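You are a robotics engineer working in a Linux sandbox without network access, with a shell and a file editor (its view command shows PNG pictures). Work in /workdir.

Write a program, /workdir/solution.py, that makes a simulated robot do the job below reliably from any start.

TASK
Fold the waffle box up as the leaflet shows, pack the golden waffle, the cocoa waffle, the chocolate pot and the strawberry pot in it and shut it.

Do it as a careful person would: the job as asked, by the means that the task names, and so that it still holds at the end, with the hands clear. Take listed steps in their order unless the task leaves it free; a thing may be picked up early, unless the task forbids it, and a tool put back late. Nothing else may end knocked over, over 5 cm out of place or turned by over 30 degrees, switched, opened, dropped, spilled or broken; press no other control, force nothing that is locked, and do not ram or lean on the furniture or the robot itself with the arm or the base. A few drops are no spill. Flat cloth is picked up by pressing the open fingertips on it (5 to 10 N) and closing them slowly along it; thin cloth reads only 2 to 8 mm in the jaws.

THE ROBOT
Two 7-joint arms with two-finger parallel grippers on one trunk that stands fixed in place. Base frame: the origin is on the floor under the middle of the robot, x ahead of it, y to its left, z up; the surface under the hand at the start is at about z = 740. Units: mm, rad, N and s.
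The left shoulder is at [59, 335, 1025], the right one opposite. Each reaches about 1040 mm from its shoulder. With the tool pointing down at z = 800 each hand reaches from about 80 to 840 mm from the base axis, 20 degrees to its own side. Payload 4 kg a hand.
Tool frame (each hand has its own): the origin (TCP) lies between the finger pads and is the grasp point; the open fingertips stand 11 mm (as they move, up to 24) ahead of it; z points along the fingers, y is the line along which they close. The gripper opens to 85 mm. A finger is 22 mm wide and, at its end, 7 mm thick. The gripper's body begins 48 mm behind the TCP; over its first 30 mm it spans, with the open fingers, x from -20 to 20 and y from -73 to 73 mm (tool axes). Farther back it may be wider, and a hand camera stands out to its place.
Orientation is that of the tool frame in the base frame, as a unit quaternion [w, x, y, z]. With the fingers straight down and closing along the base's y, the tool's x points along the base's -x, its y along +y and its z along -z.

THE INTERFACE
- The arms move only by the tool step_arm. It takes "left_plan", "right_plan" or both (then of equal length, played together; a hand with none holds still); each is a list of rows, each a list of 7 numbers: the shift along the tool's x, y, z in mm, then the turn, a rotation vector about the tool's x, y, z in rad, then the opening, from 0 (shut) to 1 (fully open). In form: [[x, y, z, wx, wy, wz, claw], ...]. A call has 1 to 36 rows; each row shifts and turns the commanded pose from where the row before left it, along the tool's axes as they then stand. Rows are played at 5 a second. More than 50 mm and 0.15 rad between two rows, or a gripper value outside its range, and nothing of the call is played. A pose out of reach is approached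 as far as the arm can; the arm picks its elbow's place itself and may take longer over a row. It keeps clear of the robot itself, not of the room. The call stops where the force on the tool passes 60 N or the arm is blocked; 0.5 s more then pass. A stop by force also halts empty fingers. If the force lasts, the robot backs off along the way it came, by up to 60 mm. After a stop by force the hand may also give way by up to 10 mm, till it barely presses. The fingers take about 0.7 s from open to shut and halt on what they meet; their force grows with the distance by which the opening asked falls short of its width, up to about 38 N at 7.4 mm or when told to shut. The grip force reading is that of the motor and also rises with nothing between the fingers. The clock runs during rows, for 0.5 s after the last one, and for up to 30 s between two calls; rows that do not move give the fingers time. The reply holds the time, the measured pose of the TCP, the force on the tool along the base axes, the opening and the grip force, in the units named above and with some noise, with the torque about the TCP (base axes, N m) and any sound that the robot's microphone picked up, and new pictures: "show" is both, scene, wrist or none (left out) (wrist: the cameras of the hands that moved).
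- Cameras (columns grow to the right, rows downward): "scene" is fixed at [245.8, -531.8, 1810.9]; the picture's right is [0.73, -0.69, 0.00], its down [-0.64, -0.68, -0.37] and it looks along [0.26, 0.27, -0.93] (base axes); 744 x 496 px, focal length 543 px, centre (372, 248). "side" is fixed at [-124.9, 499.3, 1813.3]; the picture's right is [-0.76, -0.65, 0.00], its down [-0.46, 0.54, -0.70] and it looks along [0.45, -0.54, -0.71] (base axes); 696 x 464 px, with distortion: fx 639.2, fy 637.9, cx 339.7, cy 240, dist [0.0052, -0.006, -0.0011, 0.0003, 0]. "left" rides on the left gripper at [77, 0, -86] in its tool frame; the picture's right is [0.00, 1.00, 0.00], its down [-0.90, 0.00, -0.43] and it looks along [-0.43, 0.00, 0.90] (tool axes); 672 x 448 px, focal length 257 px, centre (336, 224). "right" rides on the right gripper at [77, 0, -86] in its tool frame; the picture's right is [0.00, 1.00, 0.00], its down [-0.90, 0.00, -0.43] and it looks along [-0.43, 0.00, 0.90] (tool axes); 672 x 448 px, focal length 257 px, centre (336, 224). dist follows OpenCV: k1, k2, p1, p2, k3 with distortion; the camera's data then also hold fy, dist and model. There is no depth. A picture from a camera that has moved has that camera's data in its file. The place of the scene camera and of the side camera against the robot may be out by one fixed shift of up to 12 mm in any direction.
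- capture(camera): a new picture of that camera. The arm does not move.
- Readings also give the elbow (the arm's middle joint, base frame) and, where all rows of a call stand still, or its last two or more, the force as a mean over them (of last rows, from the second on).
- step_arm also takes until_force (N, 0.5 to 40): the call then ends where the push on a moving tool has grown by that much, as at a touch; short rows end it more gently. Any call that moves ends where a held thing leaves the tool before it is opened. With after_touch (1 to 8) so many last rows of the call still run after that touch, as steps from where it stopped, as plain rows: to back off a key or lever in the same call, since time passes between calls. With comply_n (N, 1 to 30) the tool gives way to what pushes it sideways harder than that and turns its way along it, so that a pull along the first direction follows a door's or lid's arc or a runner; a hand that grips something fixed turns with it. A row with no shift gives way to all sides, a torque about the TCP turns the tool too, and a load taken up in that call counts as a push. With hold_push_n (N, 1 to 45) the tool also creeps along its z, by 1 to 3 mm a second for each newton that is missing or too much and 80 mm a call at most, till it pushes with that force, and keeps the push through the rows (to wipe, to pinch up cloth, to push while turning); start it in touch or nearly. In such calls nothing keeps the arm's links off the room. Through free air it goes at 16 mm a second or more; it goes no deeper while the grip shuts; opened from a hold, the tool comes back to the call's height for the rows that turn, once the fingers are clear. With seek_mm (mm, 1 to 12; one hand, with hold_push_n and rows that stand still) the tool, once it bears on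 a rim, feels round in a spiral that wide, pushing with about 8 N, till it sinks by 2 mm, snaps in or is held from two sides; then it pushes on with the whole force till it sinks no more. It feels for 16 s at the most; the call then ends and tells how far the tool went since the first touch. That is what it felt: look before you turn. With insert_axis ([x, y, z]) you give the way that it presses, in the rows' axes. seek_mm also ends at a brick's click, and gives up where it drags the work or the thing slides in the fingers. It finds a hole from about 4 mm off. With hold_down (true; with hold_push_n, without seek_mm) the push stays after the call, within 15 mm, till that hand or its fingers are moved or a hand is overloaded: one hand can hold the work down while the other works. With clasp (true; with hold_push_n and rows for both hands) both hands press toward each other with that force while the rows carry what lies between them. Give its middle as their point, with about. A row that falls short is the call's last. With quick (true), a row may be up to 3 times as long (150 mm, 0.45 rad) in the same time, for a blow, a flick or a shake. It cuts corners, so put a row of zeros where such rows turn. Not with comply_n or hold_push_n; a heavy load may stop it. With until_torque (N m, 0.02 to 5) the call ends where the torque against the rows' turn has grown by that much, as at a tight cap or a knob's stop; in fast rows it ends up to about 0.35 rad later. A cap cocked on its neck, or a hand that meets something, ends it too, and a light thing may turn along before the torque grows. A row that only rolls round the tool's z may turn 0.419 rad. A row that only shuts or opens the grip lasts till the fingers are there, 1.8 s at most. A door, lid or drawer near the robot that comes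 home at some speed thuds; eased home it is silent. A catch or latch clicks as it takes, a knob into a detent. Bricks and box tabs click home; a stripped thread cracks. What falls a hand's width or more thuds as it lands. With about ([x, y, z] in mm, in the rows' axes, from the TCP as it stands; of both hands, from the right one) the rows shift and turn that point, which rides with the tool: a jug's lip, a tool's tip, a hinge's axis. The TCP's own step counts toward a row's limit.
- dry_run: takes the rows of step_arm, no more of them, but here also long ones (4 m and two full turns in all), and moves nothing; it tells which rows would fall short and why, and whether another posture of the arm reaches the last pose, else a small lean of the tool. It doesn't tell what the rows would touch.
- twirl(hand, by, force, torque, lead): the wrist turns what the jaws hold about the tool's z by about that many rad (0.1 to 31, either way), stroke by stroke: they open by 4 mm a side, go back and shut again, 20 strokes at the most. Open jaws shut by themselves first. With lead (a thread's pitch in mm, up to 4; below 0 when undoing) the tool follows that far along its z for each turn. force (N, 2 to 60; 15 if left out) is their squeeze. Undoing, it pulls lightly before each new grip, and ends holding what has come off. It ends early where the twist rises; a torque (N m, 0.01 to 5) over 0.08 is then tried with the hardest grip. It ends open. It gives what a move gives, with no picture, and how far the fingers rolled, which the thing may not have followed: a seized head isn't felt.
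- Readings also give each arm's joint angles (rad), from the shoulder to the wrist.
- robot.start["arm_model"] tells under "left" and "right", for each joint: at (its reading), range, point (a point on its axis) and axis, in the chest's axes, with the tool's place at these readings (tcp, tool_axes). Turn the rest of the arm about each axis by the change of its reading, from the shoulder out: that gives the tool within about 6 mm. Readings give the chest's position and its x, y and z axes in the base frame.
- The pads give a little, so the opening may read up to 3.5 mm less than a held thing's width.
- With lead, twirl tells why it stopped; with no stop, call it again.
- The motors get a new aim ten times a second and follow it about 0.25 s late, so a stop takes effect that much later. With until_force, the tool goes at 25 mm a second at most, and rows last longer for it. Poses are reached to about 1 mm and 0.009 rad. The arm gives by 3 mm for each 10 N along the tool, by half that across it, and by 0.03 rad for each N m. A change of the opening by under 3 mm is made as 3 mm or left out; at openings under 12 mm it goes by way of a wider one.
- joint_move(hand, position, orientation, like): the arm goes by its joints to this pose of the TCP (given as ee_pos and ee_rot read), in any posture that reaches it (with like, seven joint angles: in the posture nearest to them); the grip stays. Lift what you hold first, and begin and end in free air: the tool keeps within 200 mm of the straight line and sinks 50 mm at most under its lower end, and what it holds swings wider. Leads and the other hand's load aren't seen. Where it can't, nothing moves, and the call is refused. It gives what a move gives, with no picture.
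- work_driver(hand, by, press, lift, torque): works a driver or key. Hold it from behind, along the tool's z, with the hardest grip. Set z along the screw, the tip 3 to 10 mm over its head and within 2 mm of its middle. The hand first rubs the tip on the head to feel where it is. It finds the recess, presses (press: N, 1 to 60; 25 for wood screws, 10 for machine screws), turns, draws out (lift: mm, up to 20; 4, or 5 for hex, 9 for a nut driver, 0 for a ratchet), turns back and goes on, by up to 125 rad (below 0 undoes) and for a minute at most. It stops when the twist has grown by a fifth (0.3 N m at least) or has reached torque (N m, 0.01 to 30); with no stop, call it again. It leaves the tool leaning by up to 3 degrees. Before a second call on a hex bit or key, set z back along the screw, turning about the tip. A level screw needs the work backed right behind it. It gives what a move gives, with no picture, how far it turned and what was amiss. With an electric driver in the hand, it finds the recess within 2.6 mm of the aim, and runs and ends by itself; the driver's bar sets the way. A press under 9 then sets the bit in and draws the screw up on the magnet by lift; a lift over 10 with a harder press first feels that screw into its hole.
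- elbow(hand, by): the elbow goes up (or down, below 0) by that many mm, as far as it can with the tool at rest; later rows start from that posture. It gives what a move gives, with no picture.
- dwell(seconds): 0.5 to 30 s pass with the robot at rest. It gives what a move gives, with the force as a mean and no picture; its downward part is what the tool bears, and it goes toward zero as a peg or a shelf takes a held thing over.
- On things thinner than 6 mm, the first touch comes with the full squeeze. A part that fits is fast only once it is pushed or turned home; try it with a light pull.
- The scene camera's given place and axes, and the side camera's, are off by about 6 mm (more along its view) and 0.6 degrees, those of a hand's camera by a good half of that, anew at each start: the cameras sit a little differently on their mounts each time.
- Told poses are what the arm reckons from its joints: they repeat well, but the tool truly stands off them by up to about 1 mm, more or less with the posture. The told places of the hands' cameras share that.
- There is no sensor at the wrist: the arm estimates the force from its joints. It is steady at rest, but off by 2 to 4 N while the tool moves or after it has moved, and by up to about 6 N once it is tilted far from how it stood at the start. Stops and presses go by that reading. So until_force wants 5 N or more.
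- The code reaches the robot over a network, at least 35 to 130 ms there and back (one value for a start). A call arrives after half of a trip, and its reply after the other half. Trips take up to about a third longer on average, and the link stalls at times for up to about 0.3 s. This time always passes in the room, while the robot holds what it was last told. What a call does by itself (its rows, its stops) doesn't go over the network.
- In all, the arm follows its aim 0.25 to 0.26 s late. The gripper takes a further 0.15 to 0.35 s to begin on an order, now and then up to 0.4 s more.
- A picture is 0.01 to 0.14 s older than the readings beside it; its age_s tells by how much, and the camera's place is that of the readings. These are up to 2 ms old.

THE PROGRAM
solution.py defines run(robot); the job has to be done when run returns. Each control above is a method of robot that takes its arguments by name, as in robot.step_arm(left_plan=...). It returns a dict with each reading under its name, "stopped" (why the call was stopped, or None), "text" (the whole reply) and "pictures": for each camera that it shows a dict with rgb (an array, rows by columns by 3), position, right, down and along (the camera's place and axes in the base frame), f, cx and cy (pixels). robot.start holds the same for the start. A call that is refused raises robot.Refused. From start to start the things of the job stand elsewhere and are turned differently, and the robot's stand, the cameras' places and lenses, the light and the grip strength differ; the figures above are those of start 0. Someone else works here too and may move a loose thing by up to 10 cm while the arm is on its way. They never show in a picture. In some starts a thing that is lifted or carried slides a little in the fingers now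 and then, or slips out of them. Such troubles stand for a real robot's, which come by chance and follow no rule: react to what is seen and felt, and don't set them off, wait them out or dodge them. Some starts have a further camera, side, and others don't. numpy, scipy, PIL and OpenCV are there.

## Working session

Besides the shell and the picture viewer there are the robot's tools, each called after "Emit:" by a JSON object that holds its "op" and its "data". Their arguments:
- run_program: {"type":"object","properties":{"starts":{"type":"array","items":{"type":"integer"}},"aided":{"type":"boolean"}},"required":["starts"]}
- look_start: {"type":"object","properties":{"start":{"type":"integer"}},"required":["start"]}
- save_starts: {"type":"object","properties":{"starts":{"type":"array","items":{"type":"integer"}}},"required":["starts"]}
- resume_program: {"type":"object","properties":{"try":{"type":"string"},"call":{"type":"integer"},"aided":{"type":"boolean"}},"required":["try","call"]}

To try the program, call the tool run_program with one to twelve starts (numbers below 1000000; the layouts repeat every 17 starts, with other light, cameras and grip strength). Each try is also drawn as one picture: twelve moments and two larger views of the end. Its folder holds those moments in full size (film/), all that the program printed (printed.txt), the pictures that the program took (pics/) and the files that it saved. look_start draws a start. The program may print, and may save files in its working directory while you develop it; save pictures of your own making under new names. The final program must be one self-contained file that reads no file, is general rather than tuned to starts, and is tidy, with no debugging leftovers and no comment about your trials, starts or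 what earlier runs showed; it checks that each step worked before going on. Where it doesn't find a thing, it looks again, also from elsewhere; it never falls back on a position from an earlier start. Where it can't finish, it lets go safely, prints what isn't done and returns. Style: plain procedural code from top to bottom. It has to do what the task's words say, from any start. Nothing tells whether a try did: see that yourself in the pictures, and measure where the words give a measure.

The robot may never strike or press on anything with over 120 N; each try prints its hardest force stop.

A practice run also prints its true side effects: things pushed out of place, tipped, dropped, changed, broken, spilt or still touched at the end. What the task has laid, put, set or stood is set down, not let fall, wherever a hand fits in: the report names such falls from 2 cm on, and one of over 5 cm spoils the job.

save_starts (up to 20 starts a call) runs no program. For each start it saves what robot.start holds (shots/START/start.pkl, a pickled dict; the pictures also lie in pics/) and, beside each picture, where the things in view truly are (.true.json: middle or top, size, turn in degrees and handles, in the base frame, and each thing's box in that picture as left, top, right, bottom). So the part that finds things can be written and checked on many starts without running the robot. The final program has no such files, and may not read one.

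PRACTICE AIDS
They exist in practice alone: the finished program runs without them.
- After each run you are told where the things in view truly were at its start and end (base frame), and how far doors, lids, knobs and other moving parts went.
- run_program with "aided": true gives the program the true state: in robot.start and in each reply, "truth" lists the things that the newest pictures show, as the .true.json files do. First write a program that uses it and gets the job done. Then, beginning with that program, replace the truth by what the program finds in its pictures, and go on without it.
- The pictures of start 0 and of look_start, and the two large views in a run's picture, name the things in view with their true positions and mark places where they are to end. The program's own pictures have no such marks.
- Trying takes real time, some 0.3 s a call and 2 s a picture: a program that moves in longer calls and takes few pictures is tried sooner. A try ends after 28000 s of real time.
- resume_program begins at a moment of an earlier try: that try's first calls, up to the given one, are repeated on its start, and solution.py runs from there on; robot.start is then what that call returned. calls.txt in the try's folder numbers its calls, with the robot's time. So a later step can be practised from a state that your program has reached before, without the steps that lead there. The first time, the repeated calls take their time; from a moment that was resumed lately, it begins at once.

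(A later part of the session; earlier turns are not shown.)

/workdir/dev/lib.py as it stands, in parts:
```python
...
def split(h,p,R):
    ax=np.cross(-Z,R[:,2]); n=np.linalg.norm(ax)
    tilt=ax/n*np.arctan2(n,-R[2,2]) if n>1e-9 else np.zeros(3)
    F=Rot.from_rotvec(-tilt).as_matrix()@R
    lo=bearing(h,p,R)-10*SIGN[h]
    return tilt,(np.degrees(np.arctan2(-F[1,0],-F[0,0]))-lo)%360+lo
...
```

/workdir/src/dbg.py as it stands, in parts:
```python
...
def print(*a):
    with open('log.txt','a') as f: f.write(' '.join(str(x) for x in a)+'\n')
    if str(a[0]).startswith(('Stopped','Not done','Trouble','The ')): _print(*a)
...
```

```bash
cd /workdir; sed 's/ q=.*ey=[-0-9]*//' runs/084_start167/log.txt | grep -B10 -A14 'not between' | grep -v 'None$' | cut -c1-130; python3 - <<'E'
import glob,re,numpy as np
R={}
for f in sorted(glob.glob('runs/084*/log.txt')):
    z=None;tgt=None;n=0
    for l in open(f):
        m=re.match(r'#(\d+) step L (\S+) F',l)
        if m: z=float(m[2].split(',')[2])
        m=re.match(r'  > choose_grip (\w+ \w+)',l)
        if m: tgt=m[1]
        m=re.match(r'  > see_food (\w+ \w+) (.*)',l)
        if m and m[1]==tgt and z<100:
            if 'None' in m[2]: print(f,l);continue
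            R.setdefault((tgt,z<75),[]).append([float(x) for x in m[2].split('MISS')[1].split(',')])
for k,v in sorted(R.items()):
    v=np.array(v);print(k,len(v),v.mean(0).round(1),np.abs(v).max(0))
E
for d in runs/084*; do echo -n "$d "; grep -c "left the tool" $d/log.txt | tr '\n' ' '; grep -o "Trouble.*" $d/log.txt | tr '\n' ' '; echo; done
```

```text
#188 capt left box 426.3,-175.5,1.0 miss 1.2,0.8,-0.8
  > see_food golden waffle 579.9,114.6 yaw 89 MISS 1.9,1.6
  > see_food cocoa waffle 491.0,120.8 yaw 91 MISS 0.0,-0.2
  > see_food chocolate pot 416.0,172.0 yaw 0 MISS 6.0,1.0
#189 step L 154,289,61 F=0,-2,2 w=67.2/0.0
#190 step L 155,290,34 F=1,-0,1 w=67.2/0.0
#191 step L 155,290,33 F=1,1,0 w=49.6/0.7 STOP stopped in row 10 (left hand): the held thing left the tool; the commanded pose is 
#192 step L 153,289,33 F=1,0,0 w=49.6/0.3
Trouble: the golden waffle is not between the fingers.
#193 step L 154,289,149 F=2,-0,1 w=59.7/0.1
#194 step L -0,57,244 F=-1,-0,0 w=85.2/0.0
#195 capt left box 425.9,-175.4,0.7 miss 1.6,0.7,-0.5
  > track_box True box 427.5,-174.7,0.3 MISS 1.5,0.7,-0.5
#196 step L 52,200,244 F=1,-1,0 w=85.2/0.1
#197 capt left box 426.3,-175.5,1.0 miss 1.2,0.8,-0.7
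  > see_food golden waffle 580.4,110.3 yaw 88 MISS 1.4,-1.7
  > see_food cocoa waffle 492.9,120.5 yaw 81 MISS 1.9,-0.5
  > see_food chocolate pot 413.0,171.0 yaw 0 MISS 3.0,0.0
  > see_food strawberry pot 405.0,87.0 yaw 0 MISS 3.0,-1.0
('chocolate pot', False) 12 [ 0.3 -0.2] [1. 2.]
('chocolate pot', True) 12 [-0.1 -0.4] [2. 2.]
('cocoa waffle', False) 12 [0.3 0.7] [1.9 1.5]
('cocoa waffle', True) 12 [0.4 1.2] [1.6 1.8]
('golden waffle', False) 13 [0.5 0.5] [2.2 1.2]
('golden waffle', True) 13 [0.5 0.9] [1.9 1.7]
('strawberry pot', False) 12 [-0.3 -0.3] [1. 1.]
('strawberry pot', True) 12 [-0.3 -1.2] [1. 2.]
runs/084_start160 2 
runs/084_start161 0 
runs/084_start162 2 
runs/084_start163 2 
runs/084_start164 1 
runs/084_start165 1 
runs/084_start166 0 
runs/084_start167 2 Trouble: the golden waffle is not between the fingers. 
runs/084_start168 0 
runs/084_start169 1 
runs/084_start170 2 
runs/084_start172 2 
```

```bash
cd /workdir && ./b f && cp solution.py final_085.py && cp -r src src_085 && md5sum solution.py && awk 'length>120' solution.py; python3 -m pyflakes solution.py 2>&1 | head; sed -n '/- packing/,/- shutting/p' solution.py; grep -n "open(\|pickle\|truth" solution.py
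```

```text
53346089489f98ee14cdd8ed28137f9b  solution.py
python3.13: No module named pyflakes
# ---------------------------------------------------------------- packing

def is_packed(name, picture):
    """Whether a piece of food lies at its place, or between that and the nearest walls."""
    place = FOOD[name]['place']
    seen = see_food(name, picture, to_world((*place, 0)), 70, TABLE + CARD)
    if not seen:
        return False
    u, v = (to_box((*seen[0], TABLE))[:2] - place) * np.sign(place)
    return -11 < u < 18 and -12 < v < 30


def find_food(names, first_view):
    """Places and directions of these pieces of food, from as many views as it takes."""
    views = [(0, 130, 330, 90), (130, 200, 330, 180), (0, -20, 330, 90), (0, 200, 330, 250)]
    seen = dict.fromkeys(names)
    for view in views[first_view:] + views[:first_view]:
        picture = look_from('left', *view)
        seen = {name: seen[name] or see_food(name, picture, to_world((0, 180, 0)), 340, TABLE + TRAY) for name in seen}
        if all(seen.values()):
            break
    if not any(seen.values()):
        raise Trouble('the %s is not to be seen' % names[0])
    return {name: found for name, found in seen.items() if found}


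def fingers_fit(name, seen, yaw, shift):
    """Whether the open fingers, going down round this piece, stay clear of the others."""
    half = FOOD[name]['width'] / 2 + 14
    fingers = vec(*[(x + shift, y, 0) for x in (-11, 0, 11) for y in (-half, half)]) @ turn(Z, yaw).T
    for other in seen.keys() - {name}:
        (place, direction), food = seen[other], FOOD[other]
        x, y, _ = ((fingers + vec(*(seen[name][0] - place), 0)) @ turn(Z, direction)).T
        beyond_end = np.maximum(np.abs(x) - (food['length'] - food['width']) / 2, 0)
        if np.hypot(beyond_end, y).min() < food['width'] / 2 + 3:
            return False
    return True


def free_grips(name, seen, attempt=0):
    """Yaws of the hand, and shifts from the middle of a piece, at which the fingers have room."""
    if 'waffle' in name:
        grips = [((seen[name][1] - 45) % 180 + 45, shift) for shift in (0, -15, 15, -28, 28)]
    else:
        grips = [(yaw, 0) for yaw in np.roll((135, 90, 180, 112, 157, 67, 202, 45), -attempt)]
    return [grip for grip in grips if fingers_fit(name, seen, *grip)]


def choose_grip(name, seen, attempt):
    """The pose to grip a piece; for a grip off its middle, also the step that draws it free."""
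    food, place, grips = FOOD[name], seen[name][0], free_grips(name, seen, attempt)
    if not grips:
        raise Trouble('another piece lies too near the %s' % name)
    yaw, shift = grips[0]
    middle = vec(*place, TABLE + TRAY + food['height'] + tip_depth(food['grip']))
    pose = middle + shift * compass(yaw), turn(Z, yaw) @ DOWN, food['width'] + 14
    if not shift:
        return pose, None
    away = min((place - seen[other][0] for other in seen if other != name), key=np.linalg.norm)
    return pose, 16 * np.sign(away @ pose[1][:2, 1]) * pose[1][:, 1]


def close_in(name, seen, attempt):
    """Come down over a piece of food till it is seen just under the fingers; gives the grip for it."""
    for height, clearance in ((55, 75), (28, 0), (28, 0), (28, 0), (28, 0)):
        travel('left', raised(choose_grip(name, seen, attempt)[0], height), clearance, settle=3)
        picture, (place, direction) = look('left'), seen[name]
        now = {each: see_food(each, picture, seen[each][0], 80, TABLE + TRAY) for each in seen}
        if not now[name]:
            break
        seen = {each: now[each] or seen[each] for each in seen}
        turned = (now[name][1] - direction + 90) % 180 - 90
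        if not clearance and np.linalg.norm(now[name][0] - place) < 4 and abs(turned) < 4:
            return choose_grip(name, seen, attempt)
    raise Trouble('the %s is not under the fingers' % name)


def lower(pose):
    """Left hand: go down gently; tells whether it got there without meeting anything too early."""
    move('left', pose, step=5, until_force=6)
    return measured('left')[0][2] < pose[0][2] + 9


def carry(*path):
    """Left hand: carry the food along a path; tells whether it got there with no slip and no knock."""
    S['carrying'] = True
    try:
        move('left', *path, step=25)
        return True
    except Trouble as trouble:
        print('Trouble: %s.' % trouble)
        return False
    finally:
        S['carrying'] = False


def deliver(food, pick):
    """Left hand: carry the gripped food low and bring it down in the box, or else take it back."""
    def held_at(u, v, foot):
        return tips_at((u, v, foot + food['height']), attitude(180), food['grip'])
    u, v = food['place']
    if to_box(pick[0])[1] > 150:
        path = [raised(pick, 38), held_at(u, 150, 42), held_at(u, 135, WALL + 15)]
    else:
        path = [raised(pick, WALL + 13)]
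    arrived = carry(raised(pick, 12), *path, held_at(u, v, WALL + 15), held_at(u, v, 30))
    if not (arrived and lower(held_at(u, v, CARD))):
        over_box = to_box(S['aim']['left'][0])[1] < 150
        travel('left', raised(pick, 28), WALL + 15 + food['height'] if over_box else 0)
        lower(pick if arrived else raised(pick, 17))


def fetch(name, seen, attempt):
    """Left hand: put a piece of food in the box; one that can be gripped only by an end is just drawn free."""
    food = FOOD[name]
    pick, aside = close_in(name, seen, attempt)
    move('left', raised(pick, 28))
    if not lower(pick):
        raise Trouble('the fingers do not fit round the %s' % name)
    pick = with_gap(pick, food['grip'])
    if move('left', *[pick] * 10)['left_gripper_force'] < EMPTY_GRIP:
        raise Trouble('the %s is not between the fingers' % name)
    if aside is None:
        deliver(food, pick)
    else:
        move('left', (pick[0] + aside, *pick[1:]), step=4)
    pose = with_gap(S['aim']['left'], food['width'] + 4)
    move('left', *[pose] * 4, raised(pose, 30), raised(pose, 70))


def pack():
    """Fetch piece after piece till one picture shows all of them at their places in the box."""
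    attempts = dict.fromkeys(FOOD, 0)
    while True:
        picture = locate_box('left', -20, 0, 90)
        missing = [name for name in FOOD if not is_packed(name, picture)]
        if not missing:
            return
        seen = find_food(missing, max(attempts[name] for name in missing))
        name = min(seen, key=lambda name: (attempts[name] // 2, all(shift for _, shift in free_grips(name, seen))))
        if attempts[name] == 4:
            raise Trouble('the %s is not in the box' % name)
        try:
            fetch(name, seen, attempts[name])
        except Trouble as trouble:
            print('Trouble: %s.' % trouble)
            withdraw('left')
        attempts[name] += 1


# ---------------------------------------------------------------- shutting
```

```bash
cd /workdir && md5sum solution.py final_085.py && wc -l solution.py && ls runs | tail -20
```

```text
53346089489f98ee14cdd8ed28137f9b  solution.py
53346089489f98ee14cdd8ed28137f9b  final_085.py
1220 solution.py
078_start158
078_start159
079_start104
079_start155
080_start155
081_start155
082_start155
083_start155
084_start160
084_start161
084_start162
084_start163
084_start164
084_start165
084_start166
084_start167
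084_start168
084_start169
084_start170
084_start172
```

```bash
cd /workdir && sed -n 1,420p solution.py
```

```text
"""Fold a waffle box from its flat blank, pack two waffles and two pots in it and shut it.

Lengths are in mm and angles in degrees. The box frame has its origin on the table under the
middle of the box's floor; v points to the front wall and u to the side away from the robot.
Directions along the table are compass angles in that frame (0 is +u, 90 is +v).
A pose of a hand is (TCP position, tool axes, gap between the pads).
"""
import re

import cv2
import numpy as np
from scipy.optimize import least_squares
from scipy.spatial.transform import Rotation

HANDS = ('left', 'right')
SIDE = {'left': 1, 'right': -1}
OTHER = {'left': 'right', 'right': 'left'}
Z = np.array([0.0, 0.0, 1.0])
SHOULDER = {hand: np.array([59.0, 335.0 * SIDE[hand], 1025.0]) for hand in HANDS}
DOWN = np.diag([-1.0, 1.0, -1.0])
OPEN = 85.0
EMPTY_GRIP = 0.35  # N; the grip reads less than this with nothing between the parted fingers

TABLE = 740.0
TRAY = 4.0  # height of the tray's floor over the table
SEARCH_MIDDLE = (450, -200, 0)  # x, y and yaw round which the blank is looked for
MAP_CELL = 4

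CARD = 1.4
FLOOR_U, FLOOR_V = 88.4, 92.0
LID_U, LID_LENGTH, WALL = 85.3, 177.0, 54.0
SIGN = {'far': 1, 'near': -1}

# Each piece of food: its size, the gap that grips it, the fingertips' height over its foot, its place.
FOOD = {'golden waffle': dict(length=94, width=53, grip=49, height=8, place=(-28.5, -36)),
        'cocoa waffle': dict(length=92, width=55, grip=51.3, height=8, place=(-28.5, 28)),
        'chocolate pot': dict(length=48, width=48, grip=44, height=10, place=(49.5, -36)),
        'strawberry pot': dict(length=48, width=48, grip=44, height=10, place=(49.5, 28))}

# What steps need of the box's place: spots (u, v, free distance) and wrists in reach (hand, u, v, height).
LID_SPOTS = [(131, -205, 5), (131, -300, 5), (70, -369, 5)]
SIDE_NEEDS = {'far': ([(141, 0, 28)], [('right', 150, -85, 320), ('left', 0, 217, 290)]),
              'near': ([(-141, 0, 24)], [('left', -150, 85, 320), ('right', 40, -212, 295), ('right', -90, 0, 350)])}
FRONT_NEEDS = ([(141, 0, 28), (-141, 0, 24), (125, -135, 40), (0, 205, 30), (-85, 205, 8), (85, 205, 8), *LID_SPOTS],
               [*SIDE_NEEDS['far'][1], *SIDE_NEEDS['near'][1], ('right', -122, -195, 340), ('left', 122, 200, 410)])
LID_NEEDS = ([(131, -255, 30), (-131, -255, 24), (0, -369, 26), (0, 130, 15), (-88, 92, 10), (88, 92, 10), *LID_SPOTS],
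             [('right', -145, -340, 320), ('right', 145, -340, 390), ('left', -36, 2, 265), ('left', 50, -34, 410)])

S = {}  # what the program knows: readings, aims of the hands, place and shape of the box


class Trouble(Exception):
    """A move or a step did not go as it should."""


# ---------------------------------------------------------------- geometry

def vec(*values):
    return np.array(values, float)


def cos_sin(angle):
    return np.cos(np.radians(angle)), np.sin(np.radians(angle))


def compass(angle):
    return vec(*cos_sin(angle), 0)


def turn(axis, angle):
    return Rotation.from_rotvec(axis / np.linalg.norm(axis) * np.radians(angle)).as_matrix()


def box_axes():
    return turn(Z, S['box'][2])


def to_world(points, box=None):
    x, y, yaw = S['box'] if box is None else box
    return np.asarray(points, float) @ turn(Z, yaw).T + vec(x, y, TABLE)


def to_box(points):
    return (np.asarray(points, float) - to_world((0, 0, 0))) @ box_axes()


def attitude(yaw, lean=0, toward=90):
    """Tool axes: fingers down and turned by yaw, then the wrist leans toward a compass angle."""
    return box_axes() @ turn(np.cross(Z, compass(toward)), lean) @ turn(Z, yaw) @ DOWN


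def tip_depth(gap):
    """How far the fingertips stand ahead of the TCP."""
    return np.sqrt(57.5 ** 2 - (gap / 2 - 5.7) ** 2) - 32.8


def tips_at(point, axes, gap=0.0, x=0.0, y=0.0):
    """The pose that puts the spot (x, y) of the fingers' end on a point of the box frame."""
    return to_world(point) - axes @ vec(x, y, tip_depth(gap)), axes, gap


def raised(pose, by):
    return pose[0] + by * Z, pose[1], pose[2]


def with_gap(pose, gap):
    return pose[0], pose[1], gap


def ramp(pose_of, keys, rows):
    """Poses for values that run through the keys, with so many rows from each key to the next."""
    return [pose_of(*(vec(*a) + (vec(*b) - vec(*a)) * k / n))
            for a, b, n in zip(keys, keys[1:], rows) for k in range(1, n + 1)]


# ---------------------------------------------------------------- the arms

def measured(hand):
    reply = S['reply']
    w, x, y, z = reply[hand + '_ee_rot']
    return vec(*reply[hand + '_ee_pos']), Rotation.from_quat([x, y, z, w]).as_matrix()


def jaw_width(hand):
    return S['reply'][hand + '_gripper_width']


def forward(hand, joints):
    """TCP, tool axes, and a point on and the direction of each joint's axis."""
    model = S['model'][hand]
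    axes, shift, points, directions = np.eye(3), vec(*S['reply']['chest position']), [], []
    for axis, point, angle in zip(vec(*model['axis']), vec(*model['point']), joints - vec(*model['at'])):
        points.append(axes @ point + shift)
        directions.append(axes @ axis)
        step = Rotation.from_rotvec(axis * angle).as_matrix()
        shift, axes = axes @ (point - step @ point) + shift, axes @ step
    return axes @ model['tcp'] + shift, axes @ vec(*model['tool_axes']).T, vec(*points), vec(*directions)


def shoulder_to_wrist(hand, pose):
    return pose[0] - 310 * pose[1][:, 2] - SHOULDER[hand]


def tilt_and_yaw(hand, pose):
    """Split the tool's axes into a tilt and a yaw that lies in the range of the last joint."""
    axes = pose[1]
    normal = np.cross(-Z, axes[:, 2])
    size = np.linalg.norm(normal)
    tilt = normal / size * np.arctan2(size, -axes[2, 2]) if size > 1e-9 else np.zeros(3)
    level = Rotation.from_rotvec(-tilt).as_matrix() @ axes
    arm = shoulder_to_wrist(hand, pose)
    lowest = np.degrees(np.arctan2(arm[1], arm[0])) - 10 * SIDE[hand]
    return tilt, (np.degrees(np.arctan2(-level[1, 0], -level[0, 0])) - lowest) % 360 + lowest


def posture(hand, pose):
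    """Joint angles for a pose, with the elbow up."""
    arm, side = shoulder_to_wrist(hand, pose), SIDE[hand]
    bearing = np.degrees(np.arctan2(arm[1], arm[0]))
    joints = np.radians([-side * bearing - 14, 35, -20, 90, 0, 60,
                         side * (180 - tilt_and_yaw(hand, pose)[1] + bearing)])
    for _ in range(60):
        place, axes, points, directions = forward(hand, joints)
        miss = np.r_[pose[0] - place, 300 * Rotation.from_matrix(pose[1] @ axes.T).as_rotvec()]
        if np.linalg.norm(miss) < 0.5:
            break
        jacobian = np.c_[np.cross(directions, place - points), 300 * directions].T
        jacobian[:, 2] = 0
        step = jacobian.T @ np.linalg.solve(jacobian @ jacobian.T + 200 * np.eye(6), miss)
        joints = joints + step * min(1, 0.3 / np.abs(step).max())
    return joints


def pressing(hand, pose, force):
    """The aim at which the springy arm, stopped at this pose, pushes with up to a force (box frame)."""
    place, _, points, directions = forward(hand, posture(hand, pose))
    jacobian = np.cross(directions, place - points)
    along = pose[1][:, 2]
    give = 0.16 * np.eye(3) + 0.14 * np.outer(along, along)
    give += jacobian.T @ np.diag([1e-6] * 4 + [1.67e-6] * 3) @ jacobian
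    beyond = give @ box_axes() @ vec(*force)
    return pose[0] + beyond * min(1, 31 / np.linalg.norm(beyond)), pose[1], pose[2]


def route(hand, poses, step=40):
    """One pose a row, from the hand's present aim through the given poses."""
    rows, last = [], S['aim'][hand]
    for pose in poses:
        (tilt0, yaw0), (tilt1, yaw1) = tilt_and_yaw(hand, last), tilt_and_yaw(hand, pose)
        angle = np.linalg.norm(tilt1 - tilt0) + np.radians(abs(yaw1 - yaw0))
        count = max(1, int(np.ceil(max(np.linalg.norm(pose[0] - last[0]) / step, angle / 0.14) - 1e-6)))
        for part in np.arange(1, count + 1) / count:
            tilt = Rotation.from_rotvec(tilt0 + (tilt1 - tilt0) * part).as_matrix()
            rows.append((last[0] + (pose[0] - last[0]) * part,
                         tilt @ turn(Z, yaw0 + (yaw1 - yaw0) * part) @ DOWN, pose[2]))
        last = pose
    return rows


def take(reply):
    """Keep a reply's readings and count the clicks that it heard."""
    S['reply'] = reply
    S['clicks'] += sum(line.count('click') for line in reply['text'].split('\n') if line.startswith('heard'))
    return reply


def play(hand, rows, **options):
    """Play the rows; gives the last reply. Goes on where a thing merely shifted in the fingers."""
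    while True:
        part, rows = rows[:36], rows[36:]
        plan, last = [], S['aim'][hand]
        for pose in part:
            twist = Rotation.from_matrix(last[1].T @ pose[1]).as_rotvec()
            plan.append([float(x) for x in (*(last[1].T @ (pose[0] - last[0])), *twist, pose[2] / OPEN)])
            last = pose
        reply = take(S['robot'].step_arm(**{hand + '_plan': plan}, **options))
        S['aim'][hand] = last
        stopped = reply['stopped']
        if stopped:
            played = re.search(r'row (\d+)', stopped)
            row = min(int(played[1]), len(part)) - 1 if played else 0
            S['aim'][hand] = part[row]
            S['aim'] = {each: (*measured(each), S['aim'][each][2]) for each in HANDS}
            if 'left the tool' in stopped:
                if S['carrying'] and reply[hand + '_gripper_force'] < EMPTY_GRIP:
                    raise Trouble('the food slipped from the fingers')
                if S['hold'] and S['hold'][0] != hand:
                    brace()
                rows = route(hand, part[row:] + rows)
            elif 'until_force' in options:
                return reply
            else:
                raise Trouble(stopped)
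        elif 'out of reach' in reply['text']:
            S['aim'][hand] = (*measured(hand), last[2])
            raise Trouble('a pose is out of reach for the %s hand' % hand)
        if not rows:
            return reply


def move(hand, *poses, step=40, **options):
    return play(hand, route(hand, poses, step), **options)


def wait(seconds):
    take(S['robot'].dwell(seconds=seconds))


def swing_to(hand, pose):
    """Go to a pose by the joints, ending with the elbow up."""
    x, y, z, w = (float(q) for q in Rotation.from_matrix(pose[1]).as_quat())
    try:
        take(S['robot'].joint_move(hand=hand, position=[float(p) for p in pose[0]], orientation=[w, x, y, z],
                                   like=[float(q) for q in posture(hand, pose)]))
        S['aim'][hand] = (pose[0], pose[1], S['aim'][hand][2])
    except S['robot'].Refused:
        move(hand, pose)


def travel(hand, pose, height=130, settle=0):
    """Go to a pose without the fingertips passing under the given height on the way."""
    path = []
    for end in (S['aim'][hand], pose):
        short = height - (end[0][2] + tip_depth(end[2]) * end[1][2, 2] - TABLE)
        if short > 1:
            path.append(raised(end, short))
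    move(hand, *path, *[pose] * (1 + settle))


def within_reach(hand, pose):
    """The pose, shifted along the table if need be to where the arm is neither stretched nor cramped."""
    arm = shoulder_to_wrist(hand, pose)
    wanted = np.sqrt(max(np.clip(np.linalg.norm(arm), 290, 690) ** 2 - arm[2] ** 2, 250 ** 2))
    return pose[0] + vec(*arm[:2], 0) * (wanted / np.linalg.norm(arm[:2]) - 1), pose[1], pose[2]


def park(hand, height=130):
    """Go high and to the side of the box, and unwind the wrist if it has flipped over."""
    x, y, _ = S['box']
    pose = within_reach(hand, (vec(min(x, 440), y + 330 * SIDE[hand], TABLE + 270), turn(Z, 180) @ DOWN, OPEN))
    travel(hand, pose, height)
    if S['reply'][hand + '_joint angles'][5] < 0:
        swing_to(hand, pose)


def hold_down(hand, u, v, lean, toward, force):
    """Pin the card to the table with the shut fingertips."""
    axes = attitude(180, lean, toward)
    spot = tips_at((u, v, CARD + 7 * abs(axes[2, 1]) + 11 * abs(axes[2, 0])), axes)
    travel(hand, raised(spot, 20))
    move(hand, raised(spot, 4), spot)
    S['hold'] = (hand, spot, force)
    brace()


def brace(along_u=0, along_v=0):
    """Press with the holding hand, leaning a little against the other hand's next push."""
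    hand, spot, force = S['hold']
    aim = pressing(hand, spot, (along_u, along_v, -force))
    move(hand, aim, aim, step=5)


def release():
    if S['hold']:
        hand, spot, _ = S['hold']
        S['hold'] = None
        move(hand, spot, raised(spot, 10), raised(spot, 110))


def withdraw(hand):
    """Let go of whatever the hand has and lift it clear."""
    try:
        if S['hold'] and S['hold'][0] == hand:
            release()
        place, axes, gap = S['aim'][hand]
        pose = place, axes, min(gap + 10, OPEN)
        move(hand, *[pose] * 3, raised(pose, max(0, TABLE + 150 - place[2])))
    except (Trouble, S['robot'].Refused) as trouble:
        print('The %s hand is not clear: %s.' % (hand, trouble))

# ---------------------------------------------------------------- the shape of the box

def both_ways(half):
    return half + [(-u, v) for u, v in half[::-1]]


def cut_pattern():
    """Each panel with its parent, the compass angle and distance of its hinge, and its flat outline."""
    panels = {
        'floor': (None, 0, 0, both_ways([(88.4, -92), (88.4, 92)])),
        'front wall': ('floor', 90, 92, both_ways([(88.4, 92), (88.4, 146.1)])),
        'wall top': ('front wall', 90, 146.1, both_ways([(85.3, 146.1), (85.3, 151)])),
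        'inner wall': ('wall top', 90, 151, both_ways([(85.5, 151), (83, 202.6), (66, 202.6), (66, 204.5),
                                                       (32, 204.5), (32, 202.6)])),
        'back wall': ('floor', -90, 92, both_ways([(88.4, -92), (88.4, -146)])),
        'lid': ('back wall', -90, 146, both_ways([(85.3, -146), (85.3, -323)])),
        'flap': ('lid', -90, 323, both_ways([(80, -323), (69, -368.6)]))}
    for side, sign in (('far', 1), ('near', -1)):
        def mirrored(points, end=1):
            return [(sign * u, end * v) for u, v in points]
        out = 90 - 90 * sign
        ear = [(90, 90), (140, 90), (140, 130), (130, 149), (90, 149)]
        wing = [(85.3, -150), (103.5, -159.5), (115.7, -174.3), (125.6, -190.4), (131.2, -205), (131.2, -299.6),
                (85.3, -317.7)]
        panels[side + ' side'] = ('floor', out, 88.4, mirrored([(88.4, -90), (141.5, -90), (141.5, 90), (88.4, 90)]))
        panels[side + ' front ear'] = (side + ' side', 90, 90, mirrored(ear))
        panels[side + ' back ear'] = (side + ' side', -90, 90, mirrored(ear, -1))
        panels[side + ' wing'] = ('lid', out, 85.3, mirrored(wing))
    return panels


PANELS = cut_pattern()


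def faces(shape, eye):
    """Corners (box frame) of the face that each panel shows to the eye, for the given fold angles."""
    frames, corners = {None: (np.eye(3), CARD / 2 * Z)}, {}
    for name, (parent, out, distance, outline) in PANELS.items():
        axes, shift = frames[parent]
        fold, hinge = turn(np.cross(compass(out), Z), shape.get(name, 0)), distance * compass(out)
        axes, shift = axes @ fold, axes @ (hinge - fold @ hinge) + shift
        frames[name] = axes, shift
        middle = vec(*outline) @ axes[:, :2].T + shift
        corners[name] = middle + CARD / 2 * np.sign((eye - middle[0]) @ axes[:, 2]) * axes[:, 2]
    return corners


def lies_flat(name):
    return name is None or (not S['shape'].get(name) and lies_flat(PANELS[name][0]))


def is_firm(name):
    """Whether a panel's place is sure enough to tell from it where the box is."""
    latched = 'wall top' in S['shape'] and name in ('front wall', 'wall top', 'far side', 'near side')
    return latched or lies_flat('lid' if name == 'flap' else name)


# ---------------------------------------------------------------- pictures

def camera(picture, mounts=None):
    """Place and axes of a hand's camera, corrected for how it truly sits on its mount."""
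    mount = (mounts or S['mounts'])[picture['hand']]
    axes = picture['axes']
    return picture['position'] + axes @ mount[:3], axes @ Rotation.from_rotvec(mount[3:], degrees=True).as_matrix()


def project(picture, points, mounts=None):
    place, axes = camera(picture, mounts)
    seen = (points - place) @ axes
    return picture['f'] * seen[..., :2] / np.maximum(seen[..., 2:], 20) + (picture['cx'], picture['cy'])


def sample(image, pixels, outside=0):
    pixels = pixels.astype(np.float32)
    return cv2.remap(image, pixels[..., 0], pixels[..., 1], cv2.INTER_LINEAR, borderValue=(outside,) * 4)


def grid(x_range, y_range, cell, z):
    """World points of a level map; its rows run along x and its columns along y."""
    x, y = np.meshgrid(np.arange(*x_range, cell), np.arange(*y_range, cell), indexing='ij')
    return np.stack([x, y, np.full(x.shape, z)], -1)


def develop(hand, shot):
    """Add to a picture its brightness and tints, each relative to the wood of the table."""
    picture = dict(shot, hand=hand, axes=np.c_[shot['right'], shot['down'], shot['along']])
    red, green, blue = np.log(cv2.GaussianBlur(shot['rgb'].astype(np.float32), (0, 0), 0.8) + 3).transpose(2, 0, 1)
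    tones = np.dstack([green, blue - red, green - red])
    upper = cv2.blur(tones, (7, 7))[:270:3, ::3].reshape(-1, 3)
    lit = upper[upper[:, 0] > np.percentile(upper[:, 0], 90) - 0.8]
    wood = S['wood'].get(hand, np.percentile(lit[:, 1], 20))
    for width in (0.12, 0.08):
        alike = lit[np.abs(lit[:, 1] - wood) < width]
        wood = np.median(alike[:, 1]) if len(alike) > 200 else wood
    S['wood'].setdefault(hand, wood)
    tones -= np.median(alike if len(alike) > 200 else lit, 0)
    picture['light'], picture['blue'], picture['green'] = (np.ascontiguousarray(t) for t in tones.transpose(2, 0, 1))
    dark = cv2.morphologyEx((picture['light'] < -1.15).astype(np.uint8), cv2.MORPH_OPEN, np.ones((5, 5)))
    picture['clear'] = 1 - cv2.dilate(dark, np.ones((7, 7))).astype(np.float32)
    picture['card'] = np.clip((picture['blue'] - 0.08) / 0.16, 0, 1)
```

Emit:
{"op": "run_program", "data": {"starts": [173,174,175,176,177,178,179,180,181,182,183,184]}}

```text
start 173: the program ran to its end; ended at 561 s after 247 calls; force stops 0; side effects: none; picture: runs/085_start173/film.png
truly, at the start (base frame, mm): waffle box middle [458.0, -256.0, 741.0], turned 173.0 degrees; golden waffle middle [528.0, 114.0, 754.0], turned -84.0 degrees; waffle box inside top [458.0, -258.0, 742.0], turned 173.0 degrees; cocoa waffle middle [440.0, 112.0, 754.0], turned -93.0 degrees; chocolate pot middle [354.0, 153.0, 755.0], turned -89.0 degrees; strawberry pot middle [356.0, 69.0, 755.0], turned -89.0 degrees; waffle box left side middle [573.0, -270.0, 741.0], turned to -0.0 degrees (shut 90.0, open 0.0); waffle box front wall middle [472.0, -138.0, 741.0], turned to -0.0 degrees (shut 90.0, open 0.0); waffle box back wall middle [444.0, -375.0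, 741.0], turned to -0.0 degrees (shut 90.0, open 0.0); waffle box right side middle [343.0, -243.0, 741.0], turned to -0.0 degrees (shut 90.0, open 0.0); waffle box wall top middle [475.0, -109.0, 741.0], turned to -0.0 degrees (shut 90.0, open 0.0); waffle box left front ear middle [586.0, -151.0, 741.0], turned to -0.0 degrees (shut 90.0, open 0.0); waffle box left back ear middle [559.0, -387.0, 741.0], turned to 0.0 degrees (shut 90.0, open 0.0); order tray middle [443.0, 112.0, 746.0], turned -89.0 degrees; waffle box inner wall middle [478.0, -80.0, 741.0], turned to 0.0 degrees (shut 90.0, open 0.0); waffle box right front ear middle [357.0, -125.0, 741.0], turned to -0.0 degrees (shut 90.0, open 0.0)
truly, at the end (base frame, mm): waffle box middle [403.0, -186.0, 741.0], turned -180.0 degrees; golden waffle middle [378.0, -225.0, 752.0], turned 0.0 degrees; waffle box inside top [403.0, -188.0, 742.0], turned -180.0 degrees; cocoa waffle middle [376.0, -156.0, 752.0], turned -1.0 degrees; chocolate pot middle [452.0, -222.0, 753.0], turned -44.0 degrees; strawberry pot middle [453.0, -156.0, 753.0], turned -44.0 degrees; order tray middle [443.0, 112.0, 746.0], turned -89.0 degrees; waffle box wall top middle [403.0, -96.0, 795.0], turned to 82.9 degrees (shut 90.0, open 0.0); waffle box front wall middle [403.0, -94.0, 768.0], turned to 89.5 degrees (shut 90.0, open 0.0); waffle box inner wall middle [403.0, -99.0, 769.0], turned to 96.2 degrees (shut 90.0, open 0.0); waffle box left front ear middle [462.0, -96.0, 768.0], turned to 89.6 degrees (shut 90.0, open 0.0); waffle box lid flap middle [403.0, -102.0, 766.0], turned to 88.3 degrees (shut 90.0, open 0.0); waffle box right front ear middle [343.0, -97.0, 768.0], turned to 89.6 degrees (shut 90.0, open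 0.0); waffle box back wall middle [404.0, -279.0, 768.0], turned to 90.0 degrees (shut 90.0, open 0.0); waffle box right back ear middle [344.0, -277.0, 768.0], turned to 89.6 degrees (shut 90.0, open 0.0); waffle box left back ear middle [464.0, -276.0, 768.0], turned to 89.6 degrees (shut 90.0, open 0.0)
truly, parts that move: waffle box left side turns from 90 (shut) to 0 (open) degrees: -0 at the start, -0 to 142.2 on the way, 89 at the end; waffle box front wall turns from 90 (shut) to 0 (open) degrees: -0 at the start, -0.1 to 90.5 on the way, 89.5 at the end; waffle box back wall turns from 90 (shut) to 0 (open) degrees: -0 at the start, -0.2 to 90.4 on the way, 90 at the end; waffle box right side turns from 90 (shut) to 0 (open) degrees: -0 at the start, -0 to 142.7 on the way, 89.4 at the end; waffle box wall top turns from 90 (shut) to 0 (open) degrees: -0 at the start, -0 to 88 on the way, 82.9 at the end; waffle box left front ear turns from 90 (shut) to 0 (open) degrees: -0 at the start, -9 to 145.7 on the way, 89.6 at the end; waffle box left back ear turns from 90 (shut) to 0 (open) degrees: 0 at the start, -9 to 149.1 on the way, 89.6 at the end; waffle box inner wall turns from 90 (shut) to 0 (open) degrees: 0 at the start, 0 to 156.2 on the way, 96.2 at the end

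start 174: the program ran to its end; ended at 555 s after 240 calls; force stops 0; side effects: none; picture: runs/085_start174/film.png
truly, at the start (base frame, mm): waffle box middle [410.0, -206.0, 741.0], turned -156.0 degrees; golden waffle middle [518.0, 153.0, 754.0], turned -84.0 degrees; waffle box inside top [410.0, -207.0, 742.0], turned -156.0 degrees; cocoa waffle middle [430.0, 151.0, 754.0], turned -93.0 degrees; chocolate pot middle [344.0, 192.0, 755.0], turned -89.0 degrees; strawberry pot middle [345.0, 108.0, 755.0], turned -89.0 degrees; waffle box left side middle [515.0, -159.0, 741.0], turned to -0.0 degrees (shut 90.0, open 0.0); waffle box left back ear middle [563.0, -267.0, 741.0], turned to 0.0 degrees (shut 90.0, open 0.0); waffle box back wall middle [458.0, -315.0, 741.0], turned to -0.0 degrees (shut 90.0, open 0.0); waffle box left front ear middle [466.0, -50.0, 741.0], turned to -0.0 degrees (shut 90.0, open 0.0); waffle box front wall middle [361.0, -97.0, 741.0], turned to -0.0 degrees (shut 90.0, open 0.0); waffle box wall top middle [349.0, -70.0, 741.0], turned to -0.0 degrees (shut 90.0, open 0.0); waffle box left lid wing middle [604.0, -381.0, 741.0], turned to 0.0 degrees (shut 90.0, open 0.0); waffle box right side middle [304.0, -253.0, 741.0], turned to -0.0 degrees (shut 90.0, open 0.0); order tray middle [433.0, 151.0, 746.0], turned -89.0 degrees; waffle box lid middle [505.0, -420.0, 741.0], turned to 0.0 degrees (shut 90.0, open 0.0)
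truly, at the end (base frame, mm): waffle box middle [405.0, -198.0, 741.0], turned -156.0 degrees; golden waffle middle [396.0, -245.0, 752.0], turned 24.0 degrees; waffle box inside top [405.0, -199.0, 742.0], turned -156.0 degrees; cocoa waffle middle [368.0, -182.0, 752.0], turned 24.0 degrees; chocolate pot middle [464.0, -211.0, 753.0], turned -20.0 degrees; strawberry pot middle [439.0, -150.0, 753.0], turned -20.0 degrees; order tray middle [433.0, 151.0, 746.0], turned -89.0 degrees; waffle box wall top middle [368.0, -116.0, 795.0], turned to 85.4 degrees (shut 90.0, open 0.0); waffle box left front ear middle [422.0, -91.0, 768.0], turned to 89.6 degrees (shut 90.0, open 0.0); waffle box right back ear middle [387.0, -304.0, 768.0], turned to 89.6 degrees (shut 90.0, open 0.0); waffle box front wall middle [367.0, -114.0, 768.0], turned to 89.5 degrees (shut 90.0, open 0.0); waffle box inner wall middle [369.0, -118.0, 769.0], turned to 93.8 degrees (shut 90.0, open 0.0); waffle box back wall middle [443.0, -282.0, 768.0], turned to 90.0 degrees (shut 90.0, open 0.0); waffle box lid flap middle [370.0, -121.0, 766.0], turned to 88.3 degrees (shut 90.0, open 0.0); waffle box right front ear middle [313.0, -140.0, 768.0], turned to 89.6 degrees (shut 90.0, open 0.0); waffle box left back ear middle [497.0, -255.0, 768.0], turned to 89.6 degrees (shut 90.0, open 0.0)
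truly, parts that move: waffle box left side turns from 90 (shut) to 0 (open) degrees: -0 at the start, -0 to 143.8 on the way, 89 at the end; waffle box left back ear turns from 90 (shut) to 0 (open) degrees: 0 at the start, -12.2 to 149.3 on the way, 89.6 at the end; waffle box back wall turns from 90 (shut) to 0 (open) degrees: -0 at the start, -0.2 to 90.3 on the way, 90 at the end; waffle box left front ear turns from 90 (shut) to 0 (open) degrees: -0 at the start, -12.2 to 146.6 on the way, 89.6 at the end; waffle box front wall turns from 90 (shut) to 0 (open) degrees: -0 at the start, -0.1 to 90.5 on the way, 89.5 at the end; waffle box wall top turns from 90 (shut) to 0 (open) degrees: -0 at the start, -0.7 to 88.2 on the way, 85.4 at the end; waffle box left lid wing turns from 90 (shut) to 0 (open) degrees: 0 at the start, 0 to 160.5 on the way, 94.4 at the end; waffle box right side turns from 90 (shut) to 0 (open) degrees: -0 at the start, -0 to 143.1 on the way, 89.4 at the end

start 175: the program ran to its end; ended at 613 s after 267 calls; force stops 0; side effects: none; picture: runs/085_start175/film.png
truly, at the start (base frame, mm): waffle box middle [410.0, -227.0, 741.0], turned 172.0 degrees; golden waffle middle [526.0, 143.0, 754.0], turned -91.0 degrees; waffle box inside top [410.0, -228.0, 742.0], turned 172.0 degrees; cocoa waffle middle [438.0, 152.0, 754.0], turned -100.0 degrees; chocolate pot middle [358.0, 202.0, 755.0], turned -96.0 degrees; strawberry pot middle [349.0, 119.0, 755.0], turned -96.0 degrees; waffle box left side middle [525.0, -243.0, 741.0], turned to -0.0 degrees (shut 90.0, open 0.0); waffle box left front ear middle [541.0, -125.0, 741.0], turned to -0.0 degrees (shut 90.0, open 0.0); waffle box left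 back ear middle [508.0, -361.0, 741.0], turned to 0.0 degrees (shut 90.0, open 0.0); waffle box front wall middle [427.0, -109.0, 741.0], turned to -0.0 degrees (shut 90.0, open 0.0); waffle box back wall middle [394.0, -345.0, 741.0], turned to -0.0 degrees (shut 90.0, open 0.0); waffle box wall top middle [431.0, -80.0, 741.0], turned to -0.0 degrees (shut 90.0, open 0.0); waffle box inner wall middle [435.0, -51.0, 741.0], turned to -0.0 degrees (shut 90.0, open 0.0); waffle box right side middle [296.0, -211.0, 741.0], turned to -0.0 degrees (shut 90.0, open 0.0); order tray middle [441.0, 152.0, 746.0], turned -96.0 degrees; waffle box right front ear middle [313.0, -93.0, 741.0], turned to -0.0 degrees (shut 90.0, open 0.0)
truly, at the end (base frame, mm): waffle box middle [376.0, -197.0, 741.0], turned -179.0 degrees; golden waffle middle [350.0, -238.0, 752.0], turned 4.0 degrees; waffle box inside top [376.0, -198.0, 742.0], turned -179.0 degrees; cocoa waffle middle [348.0, -168.0, 752.0], turned 1.0 degrees; chocolate pot middle [427.0, -233.0, 753.0], turned -51.0 degrees; strawberry pot middle [426.0, -167.0, 753.0], turned -50.0 degrees; order tray middle [441.0, 152.0, 746.0], turned -96.0 degrees; waffle box wall top middle [375.0, -107.0, 795.0], turned to 83.9 degrees (shut 90.0, open 0.0); waffle box front wall middle [375.0, -105.0, 768.0], turned to 89.5 degrees (shut 90.0, open 0.0); waffle box inner wall middle [375.0, -110.0, 769.0], turned to 95.3 degrees (shut 90.0, open 0.0); waffle box left front ear middle [434.0, -106.0, 768.0], turned to 89.6 degrees (shut 90.0, open 0.0); waffle box lid flap middle [375.0, -112.0, 766.0], turned to 88.3 degrees (shut 90.0, open 0.0); waffle box right front ear middle [315.0, -108.0, 768.0], turned to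 89.6 degrees (shut 90.0, open 0.0); waffle box back wall middle [377.0, -289.0, 768.0], turned to 90.0 degrees (shut 90.0, open 0.0); waffle box right back ear middle [317.0, -288.0, 768.0], turned to 89.6 degrees (shut 90.0, open 0.0); waffle box left back ear middle [437.0, -286.0, 768.0], turned to 89.6 degrees (shut 90.0, open 0.0)
truly, parts that move: waffle box left side turns from 90 (shut) to 0 (open) degrees: -0 at the start, -0 to 142.1 on the way, 89.4 at the end; waffle box left front ear turns from 90 (shut) to 0 (open) degrees: -0 at the start, -8.8 to 145.3 on the way, 89.6 at the end; waffle box left back ear turns from 90 (shut) to 0 (open) degrees: 0 at the start, -8.8 to 148.2 on the way, 89.6 at the end; waffle box front wall turns from 90 (shut) to 0 (open) degrees: -0 at the start, -0.1 to 90.6 on the way, 89.5 at the end; waffle box back wall turns from 90 (shut) to 0 (open) degrees: -0 at the start, -0.2 to 90.4 on the way, 90 at the end; waffle box wall top turns from 90 (shut) to 0 (open) degrees: -0 at the start, -0.8 to 87.9 on the way, 83.9 at the end; waffle box inner wall turns from 90 (shut) to 0 (open) degrees: -0 at the start, -0 to 156.4 on the way, 95.3 at the end; waffle box right side turns from 90 (shut) to 0 (open) degrees: -0 at the start, -0 to 143 on the way, 89.4 at the end

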